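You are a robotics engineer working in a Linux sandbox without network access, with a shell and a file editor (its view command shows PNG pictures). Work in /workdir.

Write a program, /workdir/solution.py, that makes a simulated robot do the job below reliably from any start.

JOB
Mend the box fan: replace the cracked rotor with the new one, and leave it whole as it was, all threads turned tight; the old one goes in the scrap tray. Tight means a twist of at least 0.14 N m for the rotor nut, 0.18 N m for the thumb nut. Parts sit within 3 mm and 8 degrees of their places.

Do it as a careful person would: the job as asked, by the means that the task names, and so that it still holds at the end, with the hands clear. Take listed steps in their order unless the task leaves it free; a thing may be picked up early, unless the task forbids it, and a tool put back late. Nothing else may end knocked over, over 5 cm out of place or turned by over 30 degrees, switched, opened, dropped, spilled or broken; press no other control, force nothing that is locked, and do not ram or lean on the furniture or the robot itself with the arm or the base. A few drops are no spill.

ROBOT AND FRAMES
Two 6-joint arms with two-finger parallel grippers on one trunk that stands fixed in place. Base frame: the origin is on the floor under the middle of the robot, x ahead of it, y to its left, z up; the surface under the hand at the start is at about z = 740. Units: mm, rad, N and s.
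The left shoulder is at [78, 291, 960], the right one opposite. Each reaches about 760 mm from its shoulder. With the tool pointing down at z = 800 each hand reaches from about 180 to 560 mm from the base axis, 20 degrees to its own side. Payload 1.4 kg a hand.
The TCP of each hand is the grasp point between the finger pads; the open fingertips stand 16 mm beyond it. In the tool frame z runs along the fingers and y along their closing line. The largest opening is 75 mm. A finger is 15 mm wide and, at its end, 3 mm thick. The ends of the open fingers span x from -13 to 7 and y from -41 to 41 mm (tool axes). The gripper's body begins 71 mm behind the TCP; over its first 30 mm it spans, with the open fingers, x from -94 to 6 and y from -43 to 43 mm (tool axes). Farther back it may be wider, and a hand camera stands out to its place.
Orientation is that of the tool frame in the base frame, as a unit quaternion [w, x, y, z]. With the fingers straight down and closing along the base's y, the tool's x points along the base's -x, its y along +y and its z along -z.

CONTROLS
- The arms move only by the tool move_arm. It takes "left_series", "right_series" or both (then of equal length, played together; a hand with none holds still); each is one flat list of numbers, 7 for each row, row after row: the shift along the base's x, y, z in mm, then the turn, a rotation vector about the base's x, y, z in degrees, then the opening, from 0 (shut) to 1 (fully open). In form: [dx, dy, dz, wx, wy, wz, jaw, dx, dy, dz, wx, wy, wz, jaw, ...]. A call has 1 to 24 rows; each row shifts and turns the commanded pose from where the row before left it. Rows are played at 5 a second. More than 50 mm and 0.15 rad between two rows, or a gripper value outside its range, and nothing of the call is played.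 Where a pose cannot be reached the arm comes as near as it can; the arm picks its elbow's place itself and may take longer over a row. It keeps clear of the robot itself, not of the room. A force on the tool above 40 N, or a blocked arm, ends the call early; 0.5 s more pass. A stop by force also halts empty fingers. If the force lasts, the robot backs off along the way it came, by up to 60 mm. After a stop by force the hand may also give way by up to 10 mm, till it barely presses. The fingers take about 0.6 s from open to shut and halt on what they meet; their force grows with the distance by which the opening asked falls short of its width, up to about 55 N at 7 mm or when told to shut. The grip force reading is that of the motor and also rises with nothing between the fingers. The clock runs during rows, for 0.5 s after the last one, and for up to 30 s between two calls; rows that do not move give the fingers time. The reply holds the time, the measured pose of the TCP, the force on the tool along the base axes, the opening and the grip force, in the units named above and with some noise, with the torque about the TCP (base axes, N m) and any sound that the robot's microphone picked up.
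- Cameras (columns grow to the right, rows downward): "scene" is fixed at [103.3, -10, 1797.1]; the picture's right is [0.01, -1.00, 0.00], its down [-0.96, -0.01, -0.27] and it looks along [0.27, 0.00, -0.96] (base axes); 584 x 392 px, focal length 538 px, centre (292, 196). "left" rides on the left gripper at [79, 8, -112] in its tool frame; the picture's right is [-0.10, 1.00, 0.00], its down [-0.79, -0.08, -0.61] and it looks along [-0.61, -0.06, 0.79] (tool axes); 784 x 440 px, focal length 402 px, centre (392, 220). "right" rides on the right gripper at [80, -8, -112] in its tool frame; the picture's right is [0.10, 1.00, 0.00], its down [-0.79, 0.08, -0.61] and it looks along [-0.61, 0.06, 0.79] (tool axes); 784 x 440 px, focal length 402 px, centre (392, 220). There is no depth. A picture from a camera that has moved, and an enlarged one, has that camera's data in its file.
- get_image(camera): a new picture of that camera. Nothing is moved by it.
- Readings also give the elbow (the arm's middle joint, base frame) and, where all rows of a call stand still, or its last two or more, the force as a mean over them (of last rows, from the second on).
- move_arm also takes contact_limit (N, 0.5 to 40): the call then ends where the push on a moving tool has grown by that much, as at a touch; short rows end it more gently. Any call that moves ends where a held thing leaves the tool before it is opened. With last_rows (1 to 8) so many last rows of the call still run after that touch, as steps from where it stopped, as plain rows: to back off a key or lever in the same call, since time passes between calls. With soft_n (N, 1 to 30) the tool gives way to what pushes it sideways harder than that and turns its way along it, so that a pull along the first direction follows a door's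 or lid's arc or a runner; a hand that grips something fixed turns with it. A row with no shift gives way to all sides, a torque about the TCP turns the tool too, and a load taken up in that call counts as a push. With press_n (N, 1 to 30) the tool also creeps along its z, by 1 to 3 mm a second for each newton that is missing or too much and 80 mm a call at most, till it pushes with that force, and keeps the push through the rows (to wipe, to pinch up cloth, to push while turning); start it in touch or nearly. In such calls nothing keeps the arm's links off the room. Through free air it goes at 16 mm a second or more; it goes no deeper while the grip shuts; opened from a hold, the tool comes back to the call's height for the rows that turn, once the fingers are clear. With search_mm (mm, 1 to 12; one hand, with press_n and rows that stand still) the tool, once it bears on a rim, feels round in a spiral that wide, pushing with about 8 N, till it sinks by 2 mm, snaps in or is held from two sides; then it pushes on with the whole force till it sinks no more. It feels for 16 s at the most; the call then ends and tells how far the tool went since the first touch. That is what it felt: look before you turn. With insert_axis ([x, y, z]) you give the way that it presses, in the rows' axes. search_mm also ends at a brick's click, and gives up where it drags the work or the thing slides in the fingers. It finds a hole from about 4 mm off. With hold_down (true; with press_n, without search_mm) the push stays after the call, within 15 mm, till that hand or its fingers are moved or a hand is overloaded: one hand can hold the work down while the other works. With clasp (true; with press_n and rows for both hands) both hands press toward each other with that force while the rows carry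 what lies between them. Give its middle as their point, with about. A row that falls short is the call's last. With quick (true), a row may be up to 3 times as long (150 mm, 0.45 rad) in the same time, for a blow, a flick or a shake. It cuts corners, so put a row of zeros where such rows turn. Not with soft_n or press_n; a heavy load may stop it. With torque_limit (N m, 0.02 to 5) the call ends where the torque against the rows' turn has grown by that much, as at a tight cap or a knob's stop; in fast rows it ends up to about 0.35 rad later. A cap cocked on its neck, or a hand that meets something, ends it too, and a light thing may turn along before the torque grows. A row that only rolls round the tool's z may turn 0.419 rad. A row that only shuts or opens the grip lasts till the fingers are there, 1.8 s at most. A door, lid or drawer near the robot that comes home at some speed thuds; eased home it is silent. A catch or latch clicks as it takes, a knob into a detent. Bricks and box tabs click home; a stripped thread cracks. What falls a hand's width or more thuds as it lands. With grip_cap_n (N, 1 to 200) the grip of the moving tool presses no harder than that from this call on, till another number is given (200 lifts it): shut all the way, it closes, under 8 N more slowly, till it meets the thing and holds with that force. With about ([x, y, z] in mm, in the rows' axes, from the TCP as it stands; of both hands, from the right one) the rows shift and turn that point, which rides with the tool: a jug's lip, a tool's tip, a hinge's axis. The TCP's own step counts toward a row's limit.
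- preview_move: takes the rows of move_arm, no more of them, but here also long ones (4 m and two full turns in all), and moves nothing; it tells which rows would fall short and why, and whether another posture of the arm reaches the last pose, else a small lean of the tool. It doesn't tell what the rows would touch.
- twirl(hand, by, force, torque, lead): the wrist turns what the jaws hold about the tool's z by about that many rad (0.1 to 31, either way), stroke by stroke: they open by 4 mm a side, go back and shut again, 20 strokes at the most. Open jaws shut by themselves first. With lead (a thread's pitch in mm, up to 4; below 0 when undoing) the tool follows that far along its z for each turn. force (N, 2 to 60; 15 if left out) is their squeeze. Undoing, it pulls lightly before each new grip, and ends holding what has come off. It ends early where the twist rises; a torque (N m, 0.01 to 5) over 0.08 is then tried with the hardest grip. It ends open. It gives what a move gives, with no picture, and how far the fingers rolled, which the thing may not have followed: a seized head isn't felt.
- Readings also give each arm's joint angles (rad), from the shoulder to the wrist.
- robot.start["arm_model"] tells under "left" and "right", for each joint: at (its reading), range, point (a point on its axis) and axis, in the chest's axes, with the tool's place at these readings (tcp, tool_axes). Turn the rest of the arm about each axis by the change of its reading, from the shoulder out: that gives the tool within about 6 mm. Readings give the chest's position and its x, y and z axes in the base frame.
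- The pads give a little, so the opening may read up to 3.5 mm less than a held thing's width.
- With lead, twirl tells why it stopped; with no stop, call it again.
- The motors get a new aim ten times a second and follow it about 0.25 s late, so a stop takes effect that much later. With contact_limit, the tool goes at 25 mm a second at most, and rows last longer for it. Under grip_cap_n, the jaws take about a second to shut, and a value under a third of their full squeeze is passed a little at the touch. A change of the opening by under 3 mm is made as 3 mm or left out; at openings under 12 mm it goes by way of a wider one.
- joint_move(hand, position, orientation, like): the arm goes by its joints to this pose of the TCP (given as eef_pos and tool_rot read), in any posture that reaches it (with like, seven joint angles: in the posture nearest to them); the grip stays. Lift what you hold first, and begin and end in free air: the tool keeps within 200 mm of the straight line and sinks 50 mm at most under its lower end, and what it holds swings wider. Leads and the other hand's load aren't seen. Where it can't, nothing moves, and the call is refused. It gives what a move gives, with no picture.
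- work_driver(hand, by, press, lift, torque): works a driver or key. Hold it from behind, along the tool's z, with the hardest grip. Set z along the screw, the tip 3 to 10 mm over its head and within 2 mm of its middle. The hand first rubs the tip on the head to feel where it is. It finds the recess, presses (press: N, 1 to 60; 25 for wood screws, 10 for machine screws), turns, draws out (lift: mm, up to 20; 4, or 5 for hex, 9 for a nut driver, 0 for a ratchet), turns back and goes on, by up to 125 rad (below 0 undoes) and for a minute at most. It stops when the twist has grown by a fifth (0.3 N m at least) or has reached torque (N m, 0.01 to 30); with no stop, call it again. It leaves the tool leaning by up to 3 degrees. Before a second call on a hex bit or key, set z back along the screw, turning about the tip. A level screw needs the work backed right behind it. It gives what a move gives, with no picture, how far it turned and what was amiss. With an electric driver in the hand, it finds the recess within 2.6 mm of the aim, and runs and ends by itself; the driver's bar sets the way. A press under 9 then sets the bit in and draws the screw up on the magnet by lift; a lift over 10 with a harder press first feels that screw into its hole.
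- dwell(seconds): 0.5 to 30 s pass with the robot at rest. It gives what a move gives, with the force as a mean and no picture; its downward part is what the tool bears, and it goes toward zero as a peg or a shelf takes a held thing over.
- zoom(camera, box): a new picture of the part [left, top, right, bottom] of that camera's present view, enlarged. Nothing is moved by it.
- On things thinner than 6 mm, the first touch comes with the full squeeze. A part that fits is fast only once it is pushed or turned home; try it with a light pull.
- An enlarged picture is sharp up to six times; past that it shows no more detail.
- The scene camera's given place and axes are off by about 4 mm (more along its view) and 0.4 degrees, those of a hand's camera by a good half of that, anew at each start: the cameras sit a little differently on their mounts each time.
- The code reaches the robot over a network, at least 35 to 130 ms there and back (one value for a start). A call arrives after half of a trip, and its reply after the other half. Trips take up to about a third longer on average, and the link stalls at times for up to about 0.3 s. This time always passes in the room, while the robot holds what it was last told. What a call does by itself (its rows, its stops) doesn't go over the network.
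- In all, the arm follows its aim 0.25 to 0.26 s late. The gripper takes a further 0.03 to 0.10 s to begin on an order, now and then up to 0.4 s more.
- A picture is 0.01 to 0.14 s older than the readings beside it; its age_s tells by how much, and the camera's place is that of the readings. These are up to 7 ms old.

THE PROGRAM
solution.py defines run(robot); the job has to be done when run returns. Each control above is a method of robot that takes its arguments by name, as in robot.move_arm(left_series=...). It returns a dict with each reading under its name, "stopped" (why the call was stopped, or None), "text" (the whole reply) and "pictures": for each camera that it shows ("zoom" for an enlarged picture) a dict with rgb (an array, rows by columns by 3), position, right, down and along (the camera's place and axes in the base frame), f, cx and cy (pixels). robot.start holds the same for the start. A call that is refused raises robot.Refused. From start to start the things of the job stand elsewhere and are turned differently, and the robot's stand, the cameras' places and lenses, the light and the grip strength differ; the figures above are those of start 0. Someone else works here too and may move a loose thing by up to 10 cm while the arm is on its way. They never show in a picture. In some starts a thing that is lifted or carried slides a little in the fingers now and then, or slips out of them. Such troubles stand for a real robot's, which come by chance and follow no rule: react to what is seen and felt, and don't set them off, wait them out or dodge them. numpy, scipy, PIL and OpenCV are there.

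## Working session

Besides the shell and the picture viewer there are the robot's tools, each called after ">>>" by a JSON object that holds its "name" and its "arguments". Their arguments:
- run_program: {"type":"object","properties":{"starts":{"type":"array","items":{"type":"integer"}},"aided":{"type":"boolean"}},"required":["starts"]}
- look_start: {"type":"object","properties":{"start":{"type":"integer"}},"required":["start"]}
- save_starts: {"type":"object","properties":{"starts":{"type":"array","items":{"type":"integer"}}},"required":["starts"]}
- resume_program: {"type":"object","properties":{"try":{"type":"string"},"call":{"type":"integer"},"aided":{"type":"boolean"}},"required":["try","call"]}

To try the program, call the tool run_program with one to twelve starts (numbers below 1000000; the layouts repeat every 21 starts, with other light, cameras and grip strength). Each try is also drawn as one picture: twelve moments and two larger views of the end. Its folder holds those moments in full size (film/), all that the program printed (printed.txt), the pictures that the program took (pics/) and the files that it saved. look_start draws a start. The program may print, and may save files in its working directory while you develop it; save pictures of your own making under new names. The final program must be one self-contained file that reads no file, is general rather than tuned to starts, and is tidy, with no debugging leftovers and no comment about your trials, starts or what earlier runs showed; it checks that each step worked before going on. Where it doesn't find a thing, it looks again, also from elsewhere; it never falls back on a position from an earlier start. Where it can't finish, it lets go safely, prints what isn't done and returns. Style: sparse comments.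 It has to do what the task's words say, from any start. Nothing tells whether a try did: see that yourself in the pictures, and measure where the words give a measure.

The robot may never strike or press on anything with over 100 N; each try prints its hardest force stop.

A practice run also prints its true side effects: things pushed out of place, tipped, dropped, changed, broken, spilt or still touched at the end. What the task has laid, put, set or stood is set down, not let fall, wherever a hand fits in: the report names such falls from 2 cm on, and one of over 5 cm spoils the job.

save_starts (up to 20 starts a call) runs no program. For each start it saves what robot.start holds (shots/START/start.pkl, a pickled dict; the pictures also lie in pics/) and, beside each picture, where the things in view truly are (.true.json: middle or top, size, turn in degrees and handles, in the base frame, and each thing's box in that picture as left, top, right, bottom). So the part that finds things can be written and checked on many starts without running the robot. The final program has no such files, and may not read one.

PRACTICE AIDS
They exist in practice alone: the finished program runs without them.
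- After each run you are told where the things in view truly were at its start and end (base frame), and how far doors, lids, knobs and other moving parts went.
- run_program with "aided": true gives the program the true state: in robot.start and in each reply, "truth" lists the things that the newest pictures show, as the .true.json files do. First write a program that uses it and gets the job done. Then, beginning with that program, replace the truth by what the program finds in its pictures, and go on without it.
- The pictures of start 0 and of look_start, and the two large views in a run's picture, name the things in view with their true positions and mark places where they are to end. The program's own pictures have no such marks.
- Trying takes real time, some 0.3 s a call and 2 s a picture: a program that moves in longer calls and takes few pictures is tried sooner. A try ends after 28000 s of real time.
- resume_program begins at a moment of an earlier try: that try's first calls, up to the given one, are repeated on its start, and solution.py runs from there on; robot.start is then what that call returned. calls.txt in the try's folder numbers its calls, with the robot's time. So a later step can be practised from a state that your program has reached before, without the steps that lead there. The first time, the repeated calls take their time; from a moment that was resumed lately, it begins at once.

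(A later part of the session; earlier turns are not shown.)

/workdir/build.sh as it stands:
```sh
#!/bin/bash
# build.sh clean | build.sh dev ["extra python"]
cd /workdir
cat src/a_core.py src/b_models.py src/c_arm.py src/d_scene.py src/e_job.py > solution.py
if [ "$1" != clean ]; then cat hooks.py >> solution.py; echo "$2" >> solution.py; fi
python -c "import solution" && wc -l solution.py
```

>>> {"name": "run_program", "arguments": {"starts": [302,401,410,411,412,413,414,415,416,417,418,419], "aided": true}}

```text
start 302: the program ran to its end; ended at 1386 s after 849 calls; force stops 0; side effects: none; picture: runs/045_start302/film.png
truly, at the start (base frame, mm): new rotor middle [370.0, 128.0, 751.0], turned -102.0 degrees; wire guard middle [358.0, -90.0, 807.0], turned -90.0 degrees; rotor nut middle [358.0, -90.0, 792.0], turned -90.0 degrees; thumb nut middle [301.0, -33.0, 813.0], turned -90.0 degrees; thumb nut middle [415.0, -33.0, 813.0], turned -90.0 degrees; thumb nut middle [301.0, -147.0, 813.0], turned -90.0 degrees; thumb nut middle [415.0, -147.0, 813.0], turned -90.0 degrees; cracked rotor middle [358.0, -90.0, 773.0], turned -90.0 degrees; scrap tray top [418.0, -390.0, 744.0], turned -90.0 degrees; box fan case middle [358.0, -90.0, 781.0], turned -90.0 degrees; scrap tray middle [418.0, -390.0, 757.0], turned -90.0 degrees; box fan leaflet middle [629.0, 19.0, 873.0], turned -86.0 degrees
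truly, at the end (base frame, mm): new rotor middle [357.0, -91.0, 773.0], turned -124.0 degrees; wire guard middle [357.0, -90.0, 807.0], turned -90.0 degrees; rotor nut middle [358.0, -91.0, 792.0], turned -162.0 degrees; thumb nut middle [300.0, -34.0, 813.0], turned -84.0 degrees; thumb nut middle [414.0, -33.0, 813.0], turned -110.0 degrees; thumb nut middle [301.0, -148.0, 813.0], turned -108.0 degrees; thumb nut middle [415.0, -147.0, 813.0], turned -105.0 degrees; cracked rotor middle [418.0, -391.0, 755.0], turned -137.0 degrees; scrap tray top [418.0, -390.0, 744.0], turned -90.0 degrees; scrap tray middle [418.0, -390.0, 757.0], turned -90.0 degrees; box fan case middle [358.0, -91.0, 781.0], turned -90.0 degrees
The fan is mended.
calls 849 t 1386.4 real 2223

start 401: the program ran to its end; ended at 1525 s after 924 calls; force stops 0; side effects: none; picture: runs/045_start401/film.png
truly, at the start (base frame, mm): new rotor middle [368.0, 110.0, 751.0], turned -25.0 degrees; wire guard middle [458.0, -90.0, 807.0], turned -90.0 degrees; rotor nut middle [458.0, -90.0, 792.0], turned -90.0 degrees; thumb nut middle [401.0, -33.0, 813.0], turned -90.0 degrees; thumb nut middle [515.0, -33.0, 813.0], turned -90.0 degrees; thumb nut middle [401.0, -147.0, 813.0], turned -90.0 degrees; thumb nut middle [515.0, -147.0, 813.0], turned -90.0 degrees; cracked rotor middle [458.0, -90.0, 773.0], turned -90.0 degrees; scrap tray top [518.0, -390.0, 744.0], turned -90.0 degrees; box fan case middle [458.0, -90.0, 781.0], turned -90.0 degrees; scrap tray middle [518.0, -390.0, 757.0], turned -90.0 degrees
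truly, at the end (base frame, mm): new rotor middle [458.0, -91.0, 773.0], turned -26.0 degrees; wire guard middle [458.0, -90.0, 807.0], turned -91.0 degrees; rotor nut middle [458.0, -90.0, 792.0], turned -79.0 degrees; thumb nut middle [402.0, -32.0, 813.0], turned 16.0 degrees; thumb nut middle [516.0, -34.0, 813.0], turned 172.0 degrees; thumb nut middle [400.0, -146.0, 813.0], turned -106.0 degrees; thumb nut middle [514.0, -148.0, 813.0], turned -151.0 degrees; cracked rotor middle [520.0, -389.0, 755.0], turned -129.0 degrees; scrap tray top [518.0, -390.0, 744.0], turned -90.0 degrees; scrap tray middle [518.0, -390.0, 757.0], turned -90.0 degrees; box fan case middle [458.0, -90.0, 781.0], turned -91.0 degrees
The fan is mended.
calls 924 t 1524.7 real 2386

start 410: the program ran to its end; ended at 1484 s after 944 calls; force stops 0; side effects: none; picture: runs/045_start410/film.png
truly, at the start (base frame, mm): new rotor middle [610.0, 287.0, 751.0], turned -78.0 degrees; wire guard middle [458.0, 10.0, 807.0], turned -90.0 degrees; rotor nut middle [458.0, 10.0, 792.0], turned -90.0 degrees; thumb nut middle [401.0, 67.0, 813.0], turned -90.0 degrees; thumb nut middle [515.0, 67.0, 813.0], turned -90.0 degrees; thumb nut middle [401.0, -47.0, 813.0], turned -90.0 degrees; thumb nut middle [515.0, -47.0, 813.0], turned -90.0 degrees; cracked rotor middle [458.0, 10.0, 773.0], turned -90.0 degrees; scrap tray top [518.0, -290.0, 744.0], turned -90.0 degrees; box fan case middle [458.0, 10.0, 781.0], turned -90.0 degrees; scrap tray middle [518.0, -290.0, 757.0], turned -90.0 degrees
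truly, at the end (base frame, mm): new rotor middle [458.0, 10.0, 773.0], turned -112.0 degrees; wire guard middle [457.0, 10.0, 807.0], turned -89.0 degrees; rotor nut middle [458.0, 10.0, 792.0], turned 18.0 degrees; thumb nut middle [400.0, 66.0, 813.0], turned -110.0 degrees; thumb nut middle [514.0, 67.0, 813.0], turned 73.0 degrees; thumb nut middle [401.0, -48.0, 813.0], turned -106.0 degrees; thumb nut middle [515.0, -47.0, 813.0], turned -97.0 degrees; cracked rotor middle [519.0, -289.0, 755.0], turned -123.0 degrees; scrap tray top [518.0, -290.0, 744.0], turned -90.0 degrees; scrap tray middle [518.0, -290.0, 757.0], turned -90.0 degrees; box fan case middle [458.0, 10.0, 781.0], turned -89.0 degrees
  [call 460, t 742, step 9] Trouble: the rotor nut is not where it was
The fan is mended.
calls 944 t 1483.7 real 2422

start 411: the program ran to its end; ended at 1533 s after 867 calls; force stops 0; side effects: none; picture: runs/045_start411/film.png
truly, at the start (base frame, mm): new rotor middle [367.0, 334.0, 751.0], turned 116.0 degrees; wire guard middle [358.0, 110.0, 807.0], turned -90.0 degrees; rotor nut middle [358.0, 110.0, 792.0], turned -90.0 degrees; thumb nut middle [301.0, 167.0, 813.0], turned -90.0 degrees; thumb nut middle [415.0, 167.0, 813.0], turned -90.0 degrees; thumb nut middle [301.0, 53.0, 813.0], turned -90.0 degrees; thumb nut middle [415.0, 53.0, 813.0], turned -90.0 degrees; cracked rotor middle [358.0, 110.0, 773.0], turned -90.0 degrees; scrap tray top [418.0, -190.0, 744.0], turned -90.0 degrees; box fan case middle [358.0, 110.0, 781.0], turned -90.0 degrees; scrap tray middle [418.0, -190.0, 757.0], turned -90.0 degrees; box fan leaflet middle [662.0, 3.0, 873.0], turned -89.0 degrees
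truly, at the end (base frame, mm): new rotor middle [358.0, 109.0, 773.0], turned 78.0 degrees; wire guard middle [358.0, 110.0, 807.0], turned -90.0 degrees; rotor nut middle [358.0, 109.0, 792.0], turned -84.0 degrees; thumb nut middle [300.0, 166.0, 813.0], turned -107.0 degrees; thumb nut middle [414.0, 167.0, 813.0], turned -103.0 degrees; thumb nut middle [301.0, 52.0, 813.0], turned -133.0 degrees; thumb nut middle [415.0, 53.0, 813.0], turned -22.0 degrees; cracked rotor middle [416.0, -191.0, 755.0], turned -123.0 degrees; scrap tray top [418.0, -190.0, 744.0], turned -90.0 degrees; scrap tray middle [418.0, -190.0, 757.0], turned -90.0 degrees; box fan case middle [358.0, 109.0, 781.0], turned -90.0 degrees
The fan is mended.
calls 867 t 1532.6 real 2412

start 412: the program ran to its end; ended at 1554 s after 915 calls; force stops 0; side effects: none; picture: runs/045_start412/film.png
truly, at the start (base frame, mm): new rotor middle [364.0, 128.0, 751.0], turned 141.0 degrees; wire guard middle [358.0, -40.0, 807.0], turned -90.0 degrees; rotor nut middle [358.0, -40.0, 792.0], turned -90.0 degrees; thumb nut middle [301.0, 17.0, 813.0], turned -90.0 degrees; thumb nut middle [415.0, 17.0, 813.0], turned -90.0 degrees; thumb nut middle [301.0, -97.0, 813.0], turned -90.0 degrees; thumb nut middle [415.0, -97.0, 813.0], turned -90.0 degrees; cracked rotor middle [358.0, -40.0, 773.0], turned -90.0 degrees; scrap tray top [418.0, -340.0, 744.0], turned -90.0 degrees; box fan case middle [358.0, -40.0, 781.0], turned -90.0 degrees; box fan leaflet middle [584.0, 11.0, 873.0], turned -86.0 degrees; scrap tray middle [418.0, -340.0, 757.0], turned -90.0 degrees
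truly, at the end (base frame, mm): new rotor middle [358.0, -40.0, 773.0], turned 123.0 degrees; wire guard middle [358.0, -41.0, 807.0], turned -90.0 degrees; rotor nut middle [358.0, -40.0, 792.0], turned -73.0 degrees; thumb nut middle [300.0, 16.0, 813.0], turned -110.0 degrees; thumb nut middle [414.0, 17.0, 813.0], turned -111.0 degrees; thumb nut middle [301.0, -98.0, 813.0], turned -106.0 degrees; thumb nut middle [415.0, -97.0, 813.0], turned -108.0 degrees; cracked rotor middle [417.0, -341.0, 755.0], turned -139.0 degrees; scrap tray top [418.0, -340.0, 744.0], turned -90.0 degrees; scrap tray middle [418.0, -340.0, 757.0], turned -90.0 degrees; box fan case middle [358.0, -40.0, 781.0], turned -89.0 degrees
The fan is mended.
calls 915 t 1553.7 real 2413

start 413: the program ran to its end; ended at 1467 s after 871 calls; force stops 0; side effects: none; picture: runs/045_start413/film.png
truly, at the start (base frame, mm): new rotor middle [323.0, 263.0, 751.0], turned -16.0 degrees; wire guard middle [408.0, 60.0, 807.0], turned -90.0 degrees; rotor nut middle [408.0, 60.0, 792.0], turned -90.0 degrees; thumb nut middle [351.0, 117.0, 813.0], turned -90.0 degrees; thumb nut middle [465.0, 117.0, 813.0], turned -90.0 degrees; thumb nut middle [351.0, 3.0, 813.0], turned -90.0 degrees; thumb nut middle [465.0, 3.0, 813.0], turned -90.0 degrees; cracked rotor middle [408.0, 60.0, 773.0], turned -90.0 degrees; scrap tray top [468.0, -240.0, 744.0], turned -90.0 degrees; box fan case middle [408.0, 60.0, 781.0], turned -90.0 degrees; scrap tray middle [468.0, -240.0, 757.0], turned -90.0 degrees; box fan leaflet middle [677.0, 79.0, 873.0], turned -89.0 degrees
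truly, at the end (base frame, mm): new rotor middle [408.0, 59.0, 773.0], turned -43.0 degrees; wire guard middle [408.0, 60.0, 807.0], turned -90.0 degrees; rotor nut middle [408.0, 60.0, 792.0], turned -82.0 degrees; thumb nut middle [351.0, 117.0, 813.0], turned -110.0 degrees; thumb nut middle [465.0, 117.0, 813.0], turned -111.0 degrees; thumb nut middle [351.0, 3.0, 813.0], turned -151.0 degrees; thumb nut middle [465.0, 3.0, 813.0], turned 86.0 degrees; cracked rotor middle [470.0, -241.0, 755.0], turned -124.0 degrees; scrap tray top [468.0, -240.0, 744.0], turned -90.0 degrees; scrap tray middle [468.0, -240.0, 757.0], turned -90.0 degrees; box fan case middle [408.0, 60.0, 781.0], turned -90.0 degrees
The fan is mended.
calls 871 t 1466.5 real 2340

start 414: the program ran to its end; ended at 1561 s after 944 calls; force stops 0; side effects: none; picture: runs/045_start414/film.png
truly, at the start (base frame, mm): new rotor middle [523.0, 147.0, 751.0], turned -35.0 degrees; wire guard middle [458.0, -40.0, 807.0], turned -90.0 degrees; rotor nut middle [458.0, -40.0, 792.0], turned -90.0 degrees; thumb nut middle [401.0, 17.0, 813.0], turned -90.0 degrees; thumb nut middle [515.0, 17.0, 813.0], turned -90.0 degrees; thumb nut middle [401.0, -97.0, 813.0], turned -90.0 degrees; thumb nut middle [515.0, -97.0, 813.0], turned -90.0 degrees; cracked rotor middle [458.0, -40.0, 773.0], turned -90.0 degrees; scrap tray top [518.0, -340.0, 744.0], turned -90.0 degrees; box fan case middle [458.0, -40.0, 781.0], turned -90.0 degrees; scrap tray middle [518.0, -340.0, 757.0], turned -90.0 degrees
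truly, at the end (base frame, mm): new rotor middle [458.0, -40.0, 773.0], turned -57.0 degrees; wire guard middle [457.0, -39.0, 807.0], turned -90.0 degrees; rotor nut middle [458.0, -40.0, 792.0], turned -81.0 degrees; thumb nut middle [401.0, 17.0, 813.0], turned -118.0 degrees; thumb nut middle [515.0, 16.0, 813.0], turned 166.0 degrees; thumb nut middle [401.0, -97.0, 813.0], turned -113.0 degrees; thumb nut middle [515.0, -98.0, 813.0], turned 129.0 degrees; cracked rotor middle [519.0, -340.0, 755.0], turned -127.0 degrees; scrap tray top [518.0, -340.0, 744.0], turned -90.0 degrees; scrap tray middle [518.0, -340.0, 757.0], turned -90.0 degrees; box fan case middle [458.0, -40.0, 781.0], turned -90.0 degrees
The fan is mended.
calls 944 t 1560.7 real 2471

start 415: the program ran to its end; ended at 1517 s after 874 calls; force stops 0; side effects: none; picture: runs/045_start415/film.png
truly, at the start (base frame, mm): new rotor middle [350.0, 169.0, 751.0], turned -150.0 degrees; wire guard middle [358.0, -40.0, 807.0], turned -90.0 degrees; rotor nut middle [358.0, -40.0, 792.0], turned -90.0 degrees; thumb nut middle [301.0, 17.0, 813.0], turned -90.0 degrees; thumb nut middle [415.0, 17.0, 813.0], turned -90.0 degrees; thumb nut middle [301.0, -97.0, 813.0], turned -90.0 degrees; thumb nut middle [415.0, -97.0, 813.0], turned -90.0 degrees; cracked rotor middle [358.0, -40.0, 773.0], turned -90.0 degrees; scrap tray top [418.0, -340.0, 744.0], turned -90.0 degrees; box fan case middle [358.0, -40.0, 781.0], turned -90.0 degrees; scrap tray middle [418.0, -340.0, 757.0], turned -90.0 degrees; box fan leaflet middle [646.0, 35.0, 873.0], turned -90.0 degrees
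truly, at the end (base frame, mm): new rotor middle [358.0, -40.0, 773.0], turned -158.0 degrees; wire guard middle [359.0, -40.0, 807.0], turned -89.0 degrees; rotor nut middle [358.0, -40.0, 792.0], turned -83.0 degrees; thumb nut middle [300.0, 16.0, 813.0], turned -109.0 degrees; thumb nut middle [414.0, 17.0, 813.0], turned -112.0 degrees; thumb nut middle [301.0, -98.0, 813.0], turned -104.0 degrees; thumb nut middle [415.0, -97.0, 813.0], turned -108.0 degrees; cracked rotor middle [418.0, -340.0, 755.0], turned -137.0 degrees; scrap tray top [418.0, -340.0, 744.0], turned -90.0 degrees; scrap tray middle [418.0, -340.0, 757.0], turned -90.0 degrees; box fan case middle [358.0, -40.0, 781.0], turned -89.0 degrees
  [call 402, t 736, step 8] Trouble: the new rotor is not where it was
The fan is mended.
calls 874 t 1516.8 real 2379

start 416: the program ran to its end; ended at 1488 s after 865 calls; force stops 0; side effects: none; picture: runs/045_start416/film.png
truly, at the start (base frame, mm): new rotor middle [503.0, 279.0, 751.0], turned 80.0 degrees; wire guard middle [408.0, 110.0, 807.0], turned -90.0 degrees; rotor nut middle [408.0, 110.0, 792.0], turned -90.0 degrees; thumb nut middle [351.0, 167.0, 813.0], turned -90.0 degrees; thumb nut middle [465.0, 167.0, 813.0], turned -90.0 degrees; thumb nut middle [351.0, 53.0, 813.0], turned -90.0 degrees; thumb nut middle [465.0, 53.0, 813.0], turned -90.0 degrees; cracked rotor middle [408.0, 110.0, 773.0], turned -90.0 degrees; scrap tray top [468.0, -190.0, 744.0], turned -90.0 degrees; box fan case middle [408.0, 110.0, 781.0], turned -90.0 degrees; scrap tray middle [468.0, -190.0, 757.0], turned -90.0 degrees; box fan leaflet middle [710.0, 83.0, 873.0], turned -92.0 degrees
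truly, at the end (base frame, mm): new rotor middle [408.0, 109.0, 773.0], turned 54.0 degrees; wire guard middle [408.0, 110.0, 807.0], turned -90.0 degrees; rotor nut middle [408.0, 109.0, 792.0], turned -74.0 degrees; thumb nut middle [350.0, 166.0, 813.0], turned -113.0 degrees; thumb nut middle [464.0, 167.0, 813.0], turned -110.0 degrees; thumb nut middle [351.0, 52.0, 813.0], turned -153.0 degrees; thumb nut middle [465.0, 53.0, 813.0], turned -116.0 degrees; cracked rotor middle [467.0, -190.0, 755.0], turned -122.0 degrees; scrap tray top [468.0, -190.0, 744.0], turned -90.0 degrees; box fan case middle [408.0, 109.0, 781.0], turned -90.0 degrees; scrap tray middle [468.0, -190.0, 757.0], turned -90.0 degrees
The fan is mended.
calls 865 t 1487.8 real 2311

start 417: the program ran to its end; ended at 1501 s after 917 calls; force stops 0; side effects: none; picture: runs/045_start417/film.png
truly, at the start (base frame, mm): new rotor middle [381.0, 89.0, 751.0], turned -142.0 degrees; wire guard middle [458.0, -90.0, 807.0], turned -90.0 degrees; rotor nut middle [458.0, -90.0, 792.0], turned -90.0 degrees; thumb nut middle [401.0, -33.0, 813.0], turned -90.0 degrees; thumb nut middle [515.0, -33.0, 813.0], turned -90.0 degrees; thumb nut middle [401.0, -147.0, 813.0], turned -90.0 degrees; thumb nut middle [515.0, -147.0, 813.0], turned -90.0 degrees; cracked rotor middle [458.0, -90.0, 773.0], turned -90.0 degrees; scrap tray top [518.0, -390.0, 744.0], turned -90.0 degrees; box fan case middle [458.0, -90.0, 781.0], turned -90.0 degrees; scrap tray middle [518.0, -390.0, 757.0], turned -90.0 degrees
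truly, at the end (base frame, mm): new rotor middle [458.0, -90.0, 773.0], turned -152.0 degrees; wire guard middle [459.0, -90.0, 807.0], turned -90.0 degrees; rotor nut middle [458.0, -90.0, 792.0], turned -73.0 degrees; thumb nut middle [400.0, -34.0, 813.0], turned -106.0 degrees; thumb nut middle [514.0, -33.0, 813.0], turned 132.0 degrees; thumb nut middle [401.0, -148.0, 813.0], turned -104.0 degrees; thumb nut middle [515.0, -147.0, 813.0], turned -105.0 degrees; cracked rotor middle [517.0, -392.0, 755.0], turned -128.0 degrees; scrap tray top [518.0, -390.0, 744.0], turned -90.0 degrees; scrap tray middle [518.0, -390.0, 757.0], turned -90.0 degrees; box fan case middle [458.0, -90.0, 781.0], turned -90.0 degrees
The fan is mended.
calls 917 t 1500.9 real 2443

start 418: the program ran to its end; ended at 1431 s after 905 calls; force stops 0; side effects: none; picture: runs/045_start418/film.png
truly, at the start (base frame, mm): new rotor middle [363.0, 255.0, 751.0], turned -137.0 degrees; wire guard middle [358.0, 60.0, 807.0], turned -90.0 degrees; rotor nut middle [358.0, 60.0, 792.0], turned -90.0 degrees; thumb nut middle [301.0, 117.0, 813.0], turned -90.0 degrees; thumb nut middle [415.0, 117.0, 813.0], turned -90.0 degrees; thumb nut middle [301.0, 3.0, 813.0], turned -90.0 degrees; thumb nut middle [415.0, 3.0, 813.0], turned -90.0 degrees; cracked rotor middle [358.0, 60.0, 773.0], turned -90.0 degrees; scrap tray top [418.0, -240.0, 744.0], turned -90.0 degrees; box fan case middle [358.0, 60.0, 781.0], turned -90.0 degrees; scrap tray middle [418.0, -240.0, 757.0], turned -90.0 degrees; box fan leaflet middle [656.0, -43.0, 873.0], turned -94.0 degrees
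truly, at the end (base frame, mm): new rotor middle [358.0, 60.0, 773.0], turned -169.0 degrees; wire guard middle [358.0, 60.0, 807.0], turned -90.0 degrees; rotor nut middle [358.0, 59.0, 792.0], turned -74.0 degrees; thumb nut middle [301.0, 117.0, 813.0], turned -106.0 degrees; thumb nut middle [415.0, 116.0, 813.0], turned -111.0 degrees; thumb nut middle [300.0, 3.0, 813.0], turned -84.0 degrees; thumb nut middle [414.0, 2.0, 813.0], turned -111.0 degrees; cracked rotor middle [419.0, -241.0, 755.0], turned -129.0 degrees; scrap tray top [418.0, -240.0, 744.0], turned -90.0 degrees; scrap tray middle [418.0, -240.0, 757.0], turned -90.0 degrees; box fan case middle [358.0, 59.0, 781.0], turned -90.0 degrees
The fan is mended.
calls 905 t 1430.9 real 2321

start 419: the program ran to its end; ended at 1546 s after 948 calls; force stops 0; side effects: none; picture: runs/045_start419/film.png
truly, at the start (base frame, mm): new rotor middle [487.0, 184.0, 751.0], turned -91.0 degrees; wire guard middle [458.0, 10.0, 807.0], turned -90.0 degrees; rotor nut middle [458.0, 10.0, 792.0], turned -90.0 degrees; thumb nut middle [401.0, 67.0, 813.0], turned -90.0 degrees; thumb nut middle [515.0, 67.0, 813.0], turned -90.0 degrees; thumb nut middle [401.0, -47.0, 813.0], turned -90.0 degrees; thumb nut middle [515.0, -47.0, 813.0], turned -90.0 degrees; cracked rotor middle [458.0, 10.0, 773.0], turned -90.0 degrees; scrap tray top [518.0, -290.0, 744.0], turned -90.0 degrees; box fan case middle [458.0, 10.0, 781.0], turned -90.0 degrees; scrap tray middle [518.0, -290.0, 757.0], turned -90.0 degrees
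truly, at the end (base frame, mm): new rotor middle [458.0, 10.0, 773.0], turned -131.0 degrees; wire guard middle [457.0, 10.0, 807.0], turned -90.0 degrees; rotor nut middle [458.0, 10.0, 792.0], turned -79.0 degrees; thumb nut middle [401.0, 66.0, 813.0], turned -107.0 degrees; thumb nut middle [515.0, 67.0, 813.0], turned 89.0 degrees; thumb nut middle [401.0, -48.0, 813.0], turned -105.0 degrees; thumb nut middle [515.0, -47.0, 813.0], turned -155.0 degrees; cracked rotor middle [519.0, -290.0, 755.0], turned -126.0 degrees; scrap tray top [518.0, -290.0, 744.0], turned -90.0 degrees; scrap tray middle [518.0, -290.0, 757.0], turned -90.0 degrees; box fan case middle [458.0, 10.0, 781.0], turned -90.0 degrees
The fan is mended.
calls 948 t 1545.7 real 2419
```

```bash
cd /workdir; cat tight.py; python tight.py 042; python tight.py 045
```

```text
import re,glob,sys
import numpy as np
for f in sorted(glob.glob('runs/%s*/trace.txt'%sys.argv[1])):
    out=[];cur=None
    for l in open(f):
        if '>> tighten' in l: cur=[];out.append(cur)
        elif '==== step' in l: cur=None
        elif cur is not None:
            m=re.search(r'gauge .* true \(array\(\[(.*?)\]\), (.*?), ',l)
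            if m: cur.append(float(m.group(2)))
    print(f[5:18],[ (int((c[-1]-c[0]+180)%360-180) if c else None) for c in out])
042_start302/ [-1, -27, -25, -29, -27]
042_start310/ [-1, -28, -26, -27, -28]
042_start400/ [-2, -26, -25, -27, -28]
042_start401/ [-1, -26, -26, -30, -27]
042_start402/ [-1, -26, -26, -29, -27]
042_start403/ [-1, -26, -25, -31, -27]
042_start404/ [-1, -32, -22, -30, -27]
042_start405/ [-1, -26, -25, -28, -27]
042_start406/ [0, -26, -25, -28, -28]
042_start407/ [-1, -27, -26, -29, -27]
042_start408/ [-1, -27, -27, -27, -27]
042_start409/ [-1, -26, -25, -27, -27]
045_start302/ [-1, -28, -25, -28, -28]
045_start401/ [-1, -25, -24, -41, -27]
045_start410/ [-1, -25, -26, -28, -41]
045_start411/ [-1, -28, -26, -28, -27]
045_start412/ [-1, -26, -24, -28, -27]
045_start413/ [-2, -27, -23, -29, -30]
045_start414/ [-2, -43, -25, -28, -27]
045_start415/ [-1, -27, -26, -27, -28]
045_start416/ [-1, -26, -25, -28, -27]
045_start417/ [-1, -28, -26, -27, -27]
045_start418/ [2, -23, -22, -30, -28]
045_start419/ [0, -27, -25, -28, -27]
```

View /workdir/runs/045_start410/film.png

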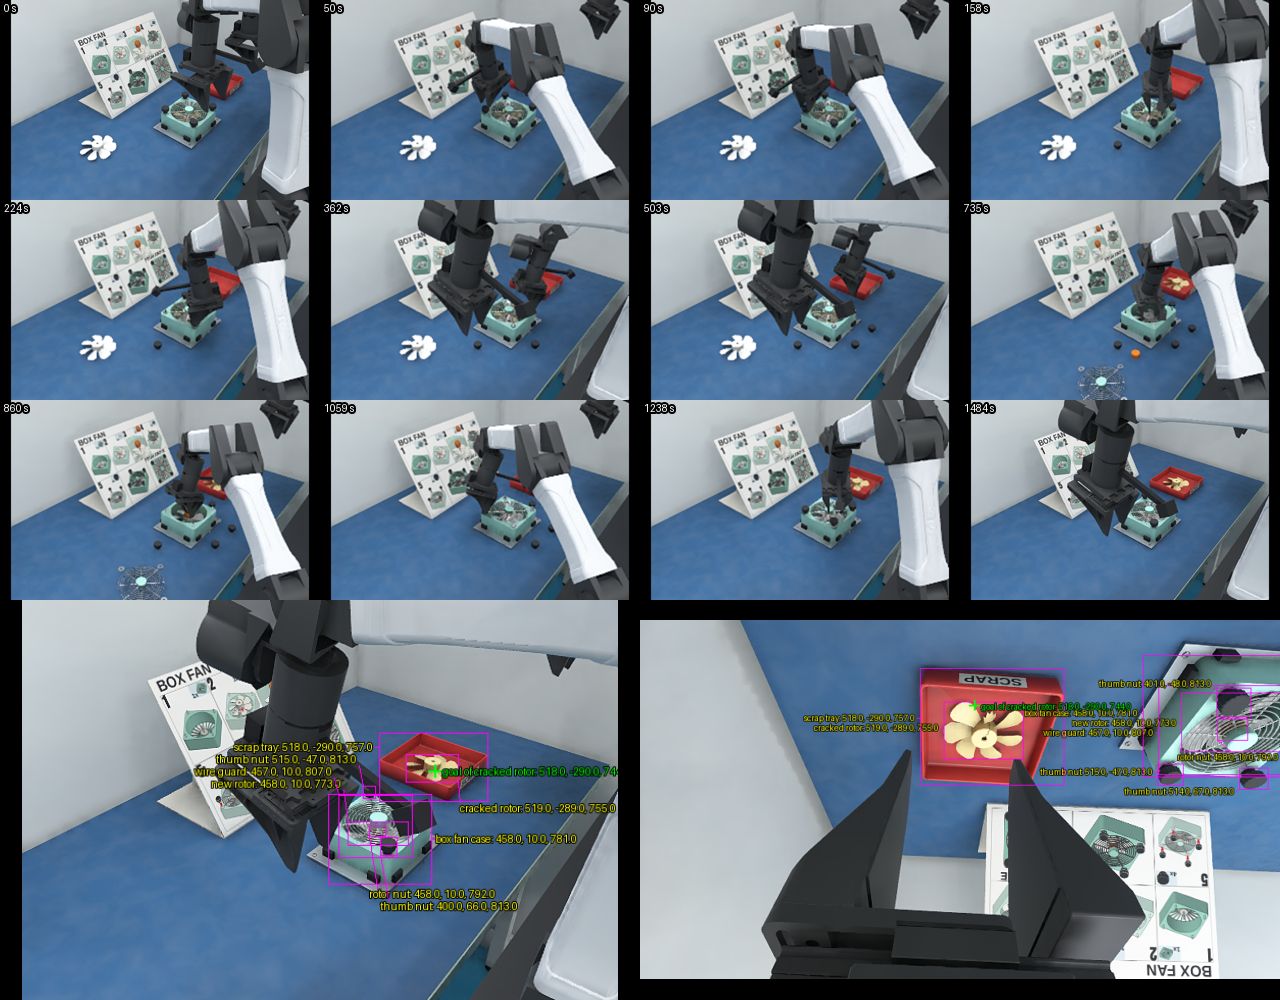

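```bash
cd /workdir && ./build.sh clean && wc -l solution.py && awk 'length>120' solution.py | head; grep -n -i -E "open\(|pickle|hook|truth|trial|run_0|start ?[0-9]" solution.py | head -20; python3 -m pyflakes solution.py 2>&1 | head
```

```text
1762 solution.py
1762 solution.py
                   if any(hand.comes_down(aim(point, hand.bearing(point) + off, pitch)) for off in (0, 60, -60, 90, -90))]
python3.13: No module named pyflakes
```

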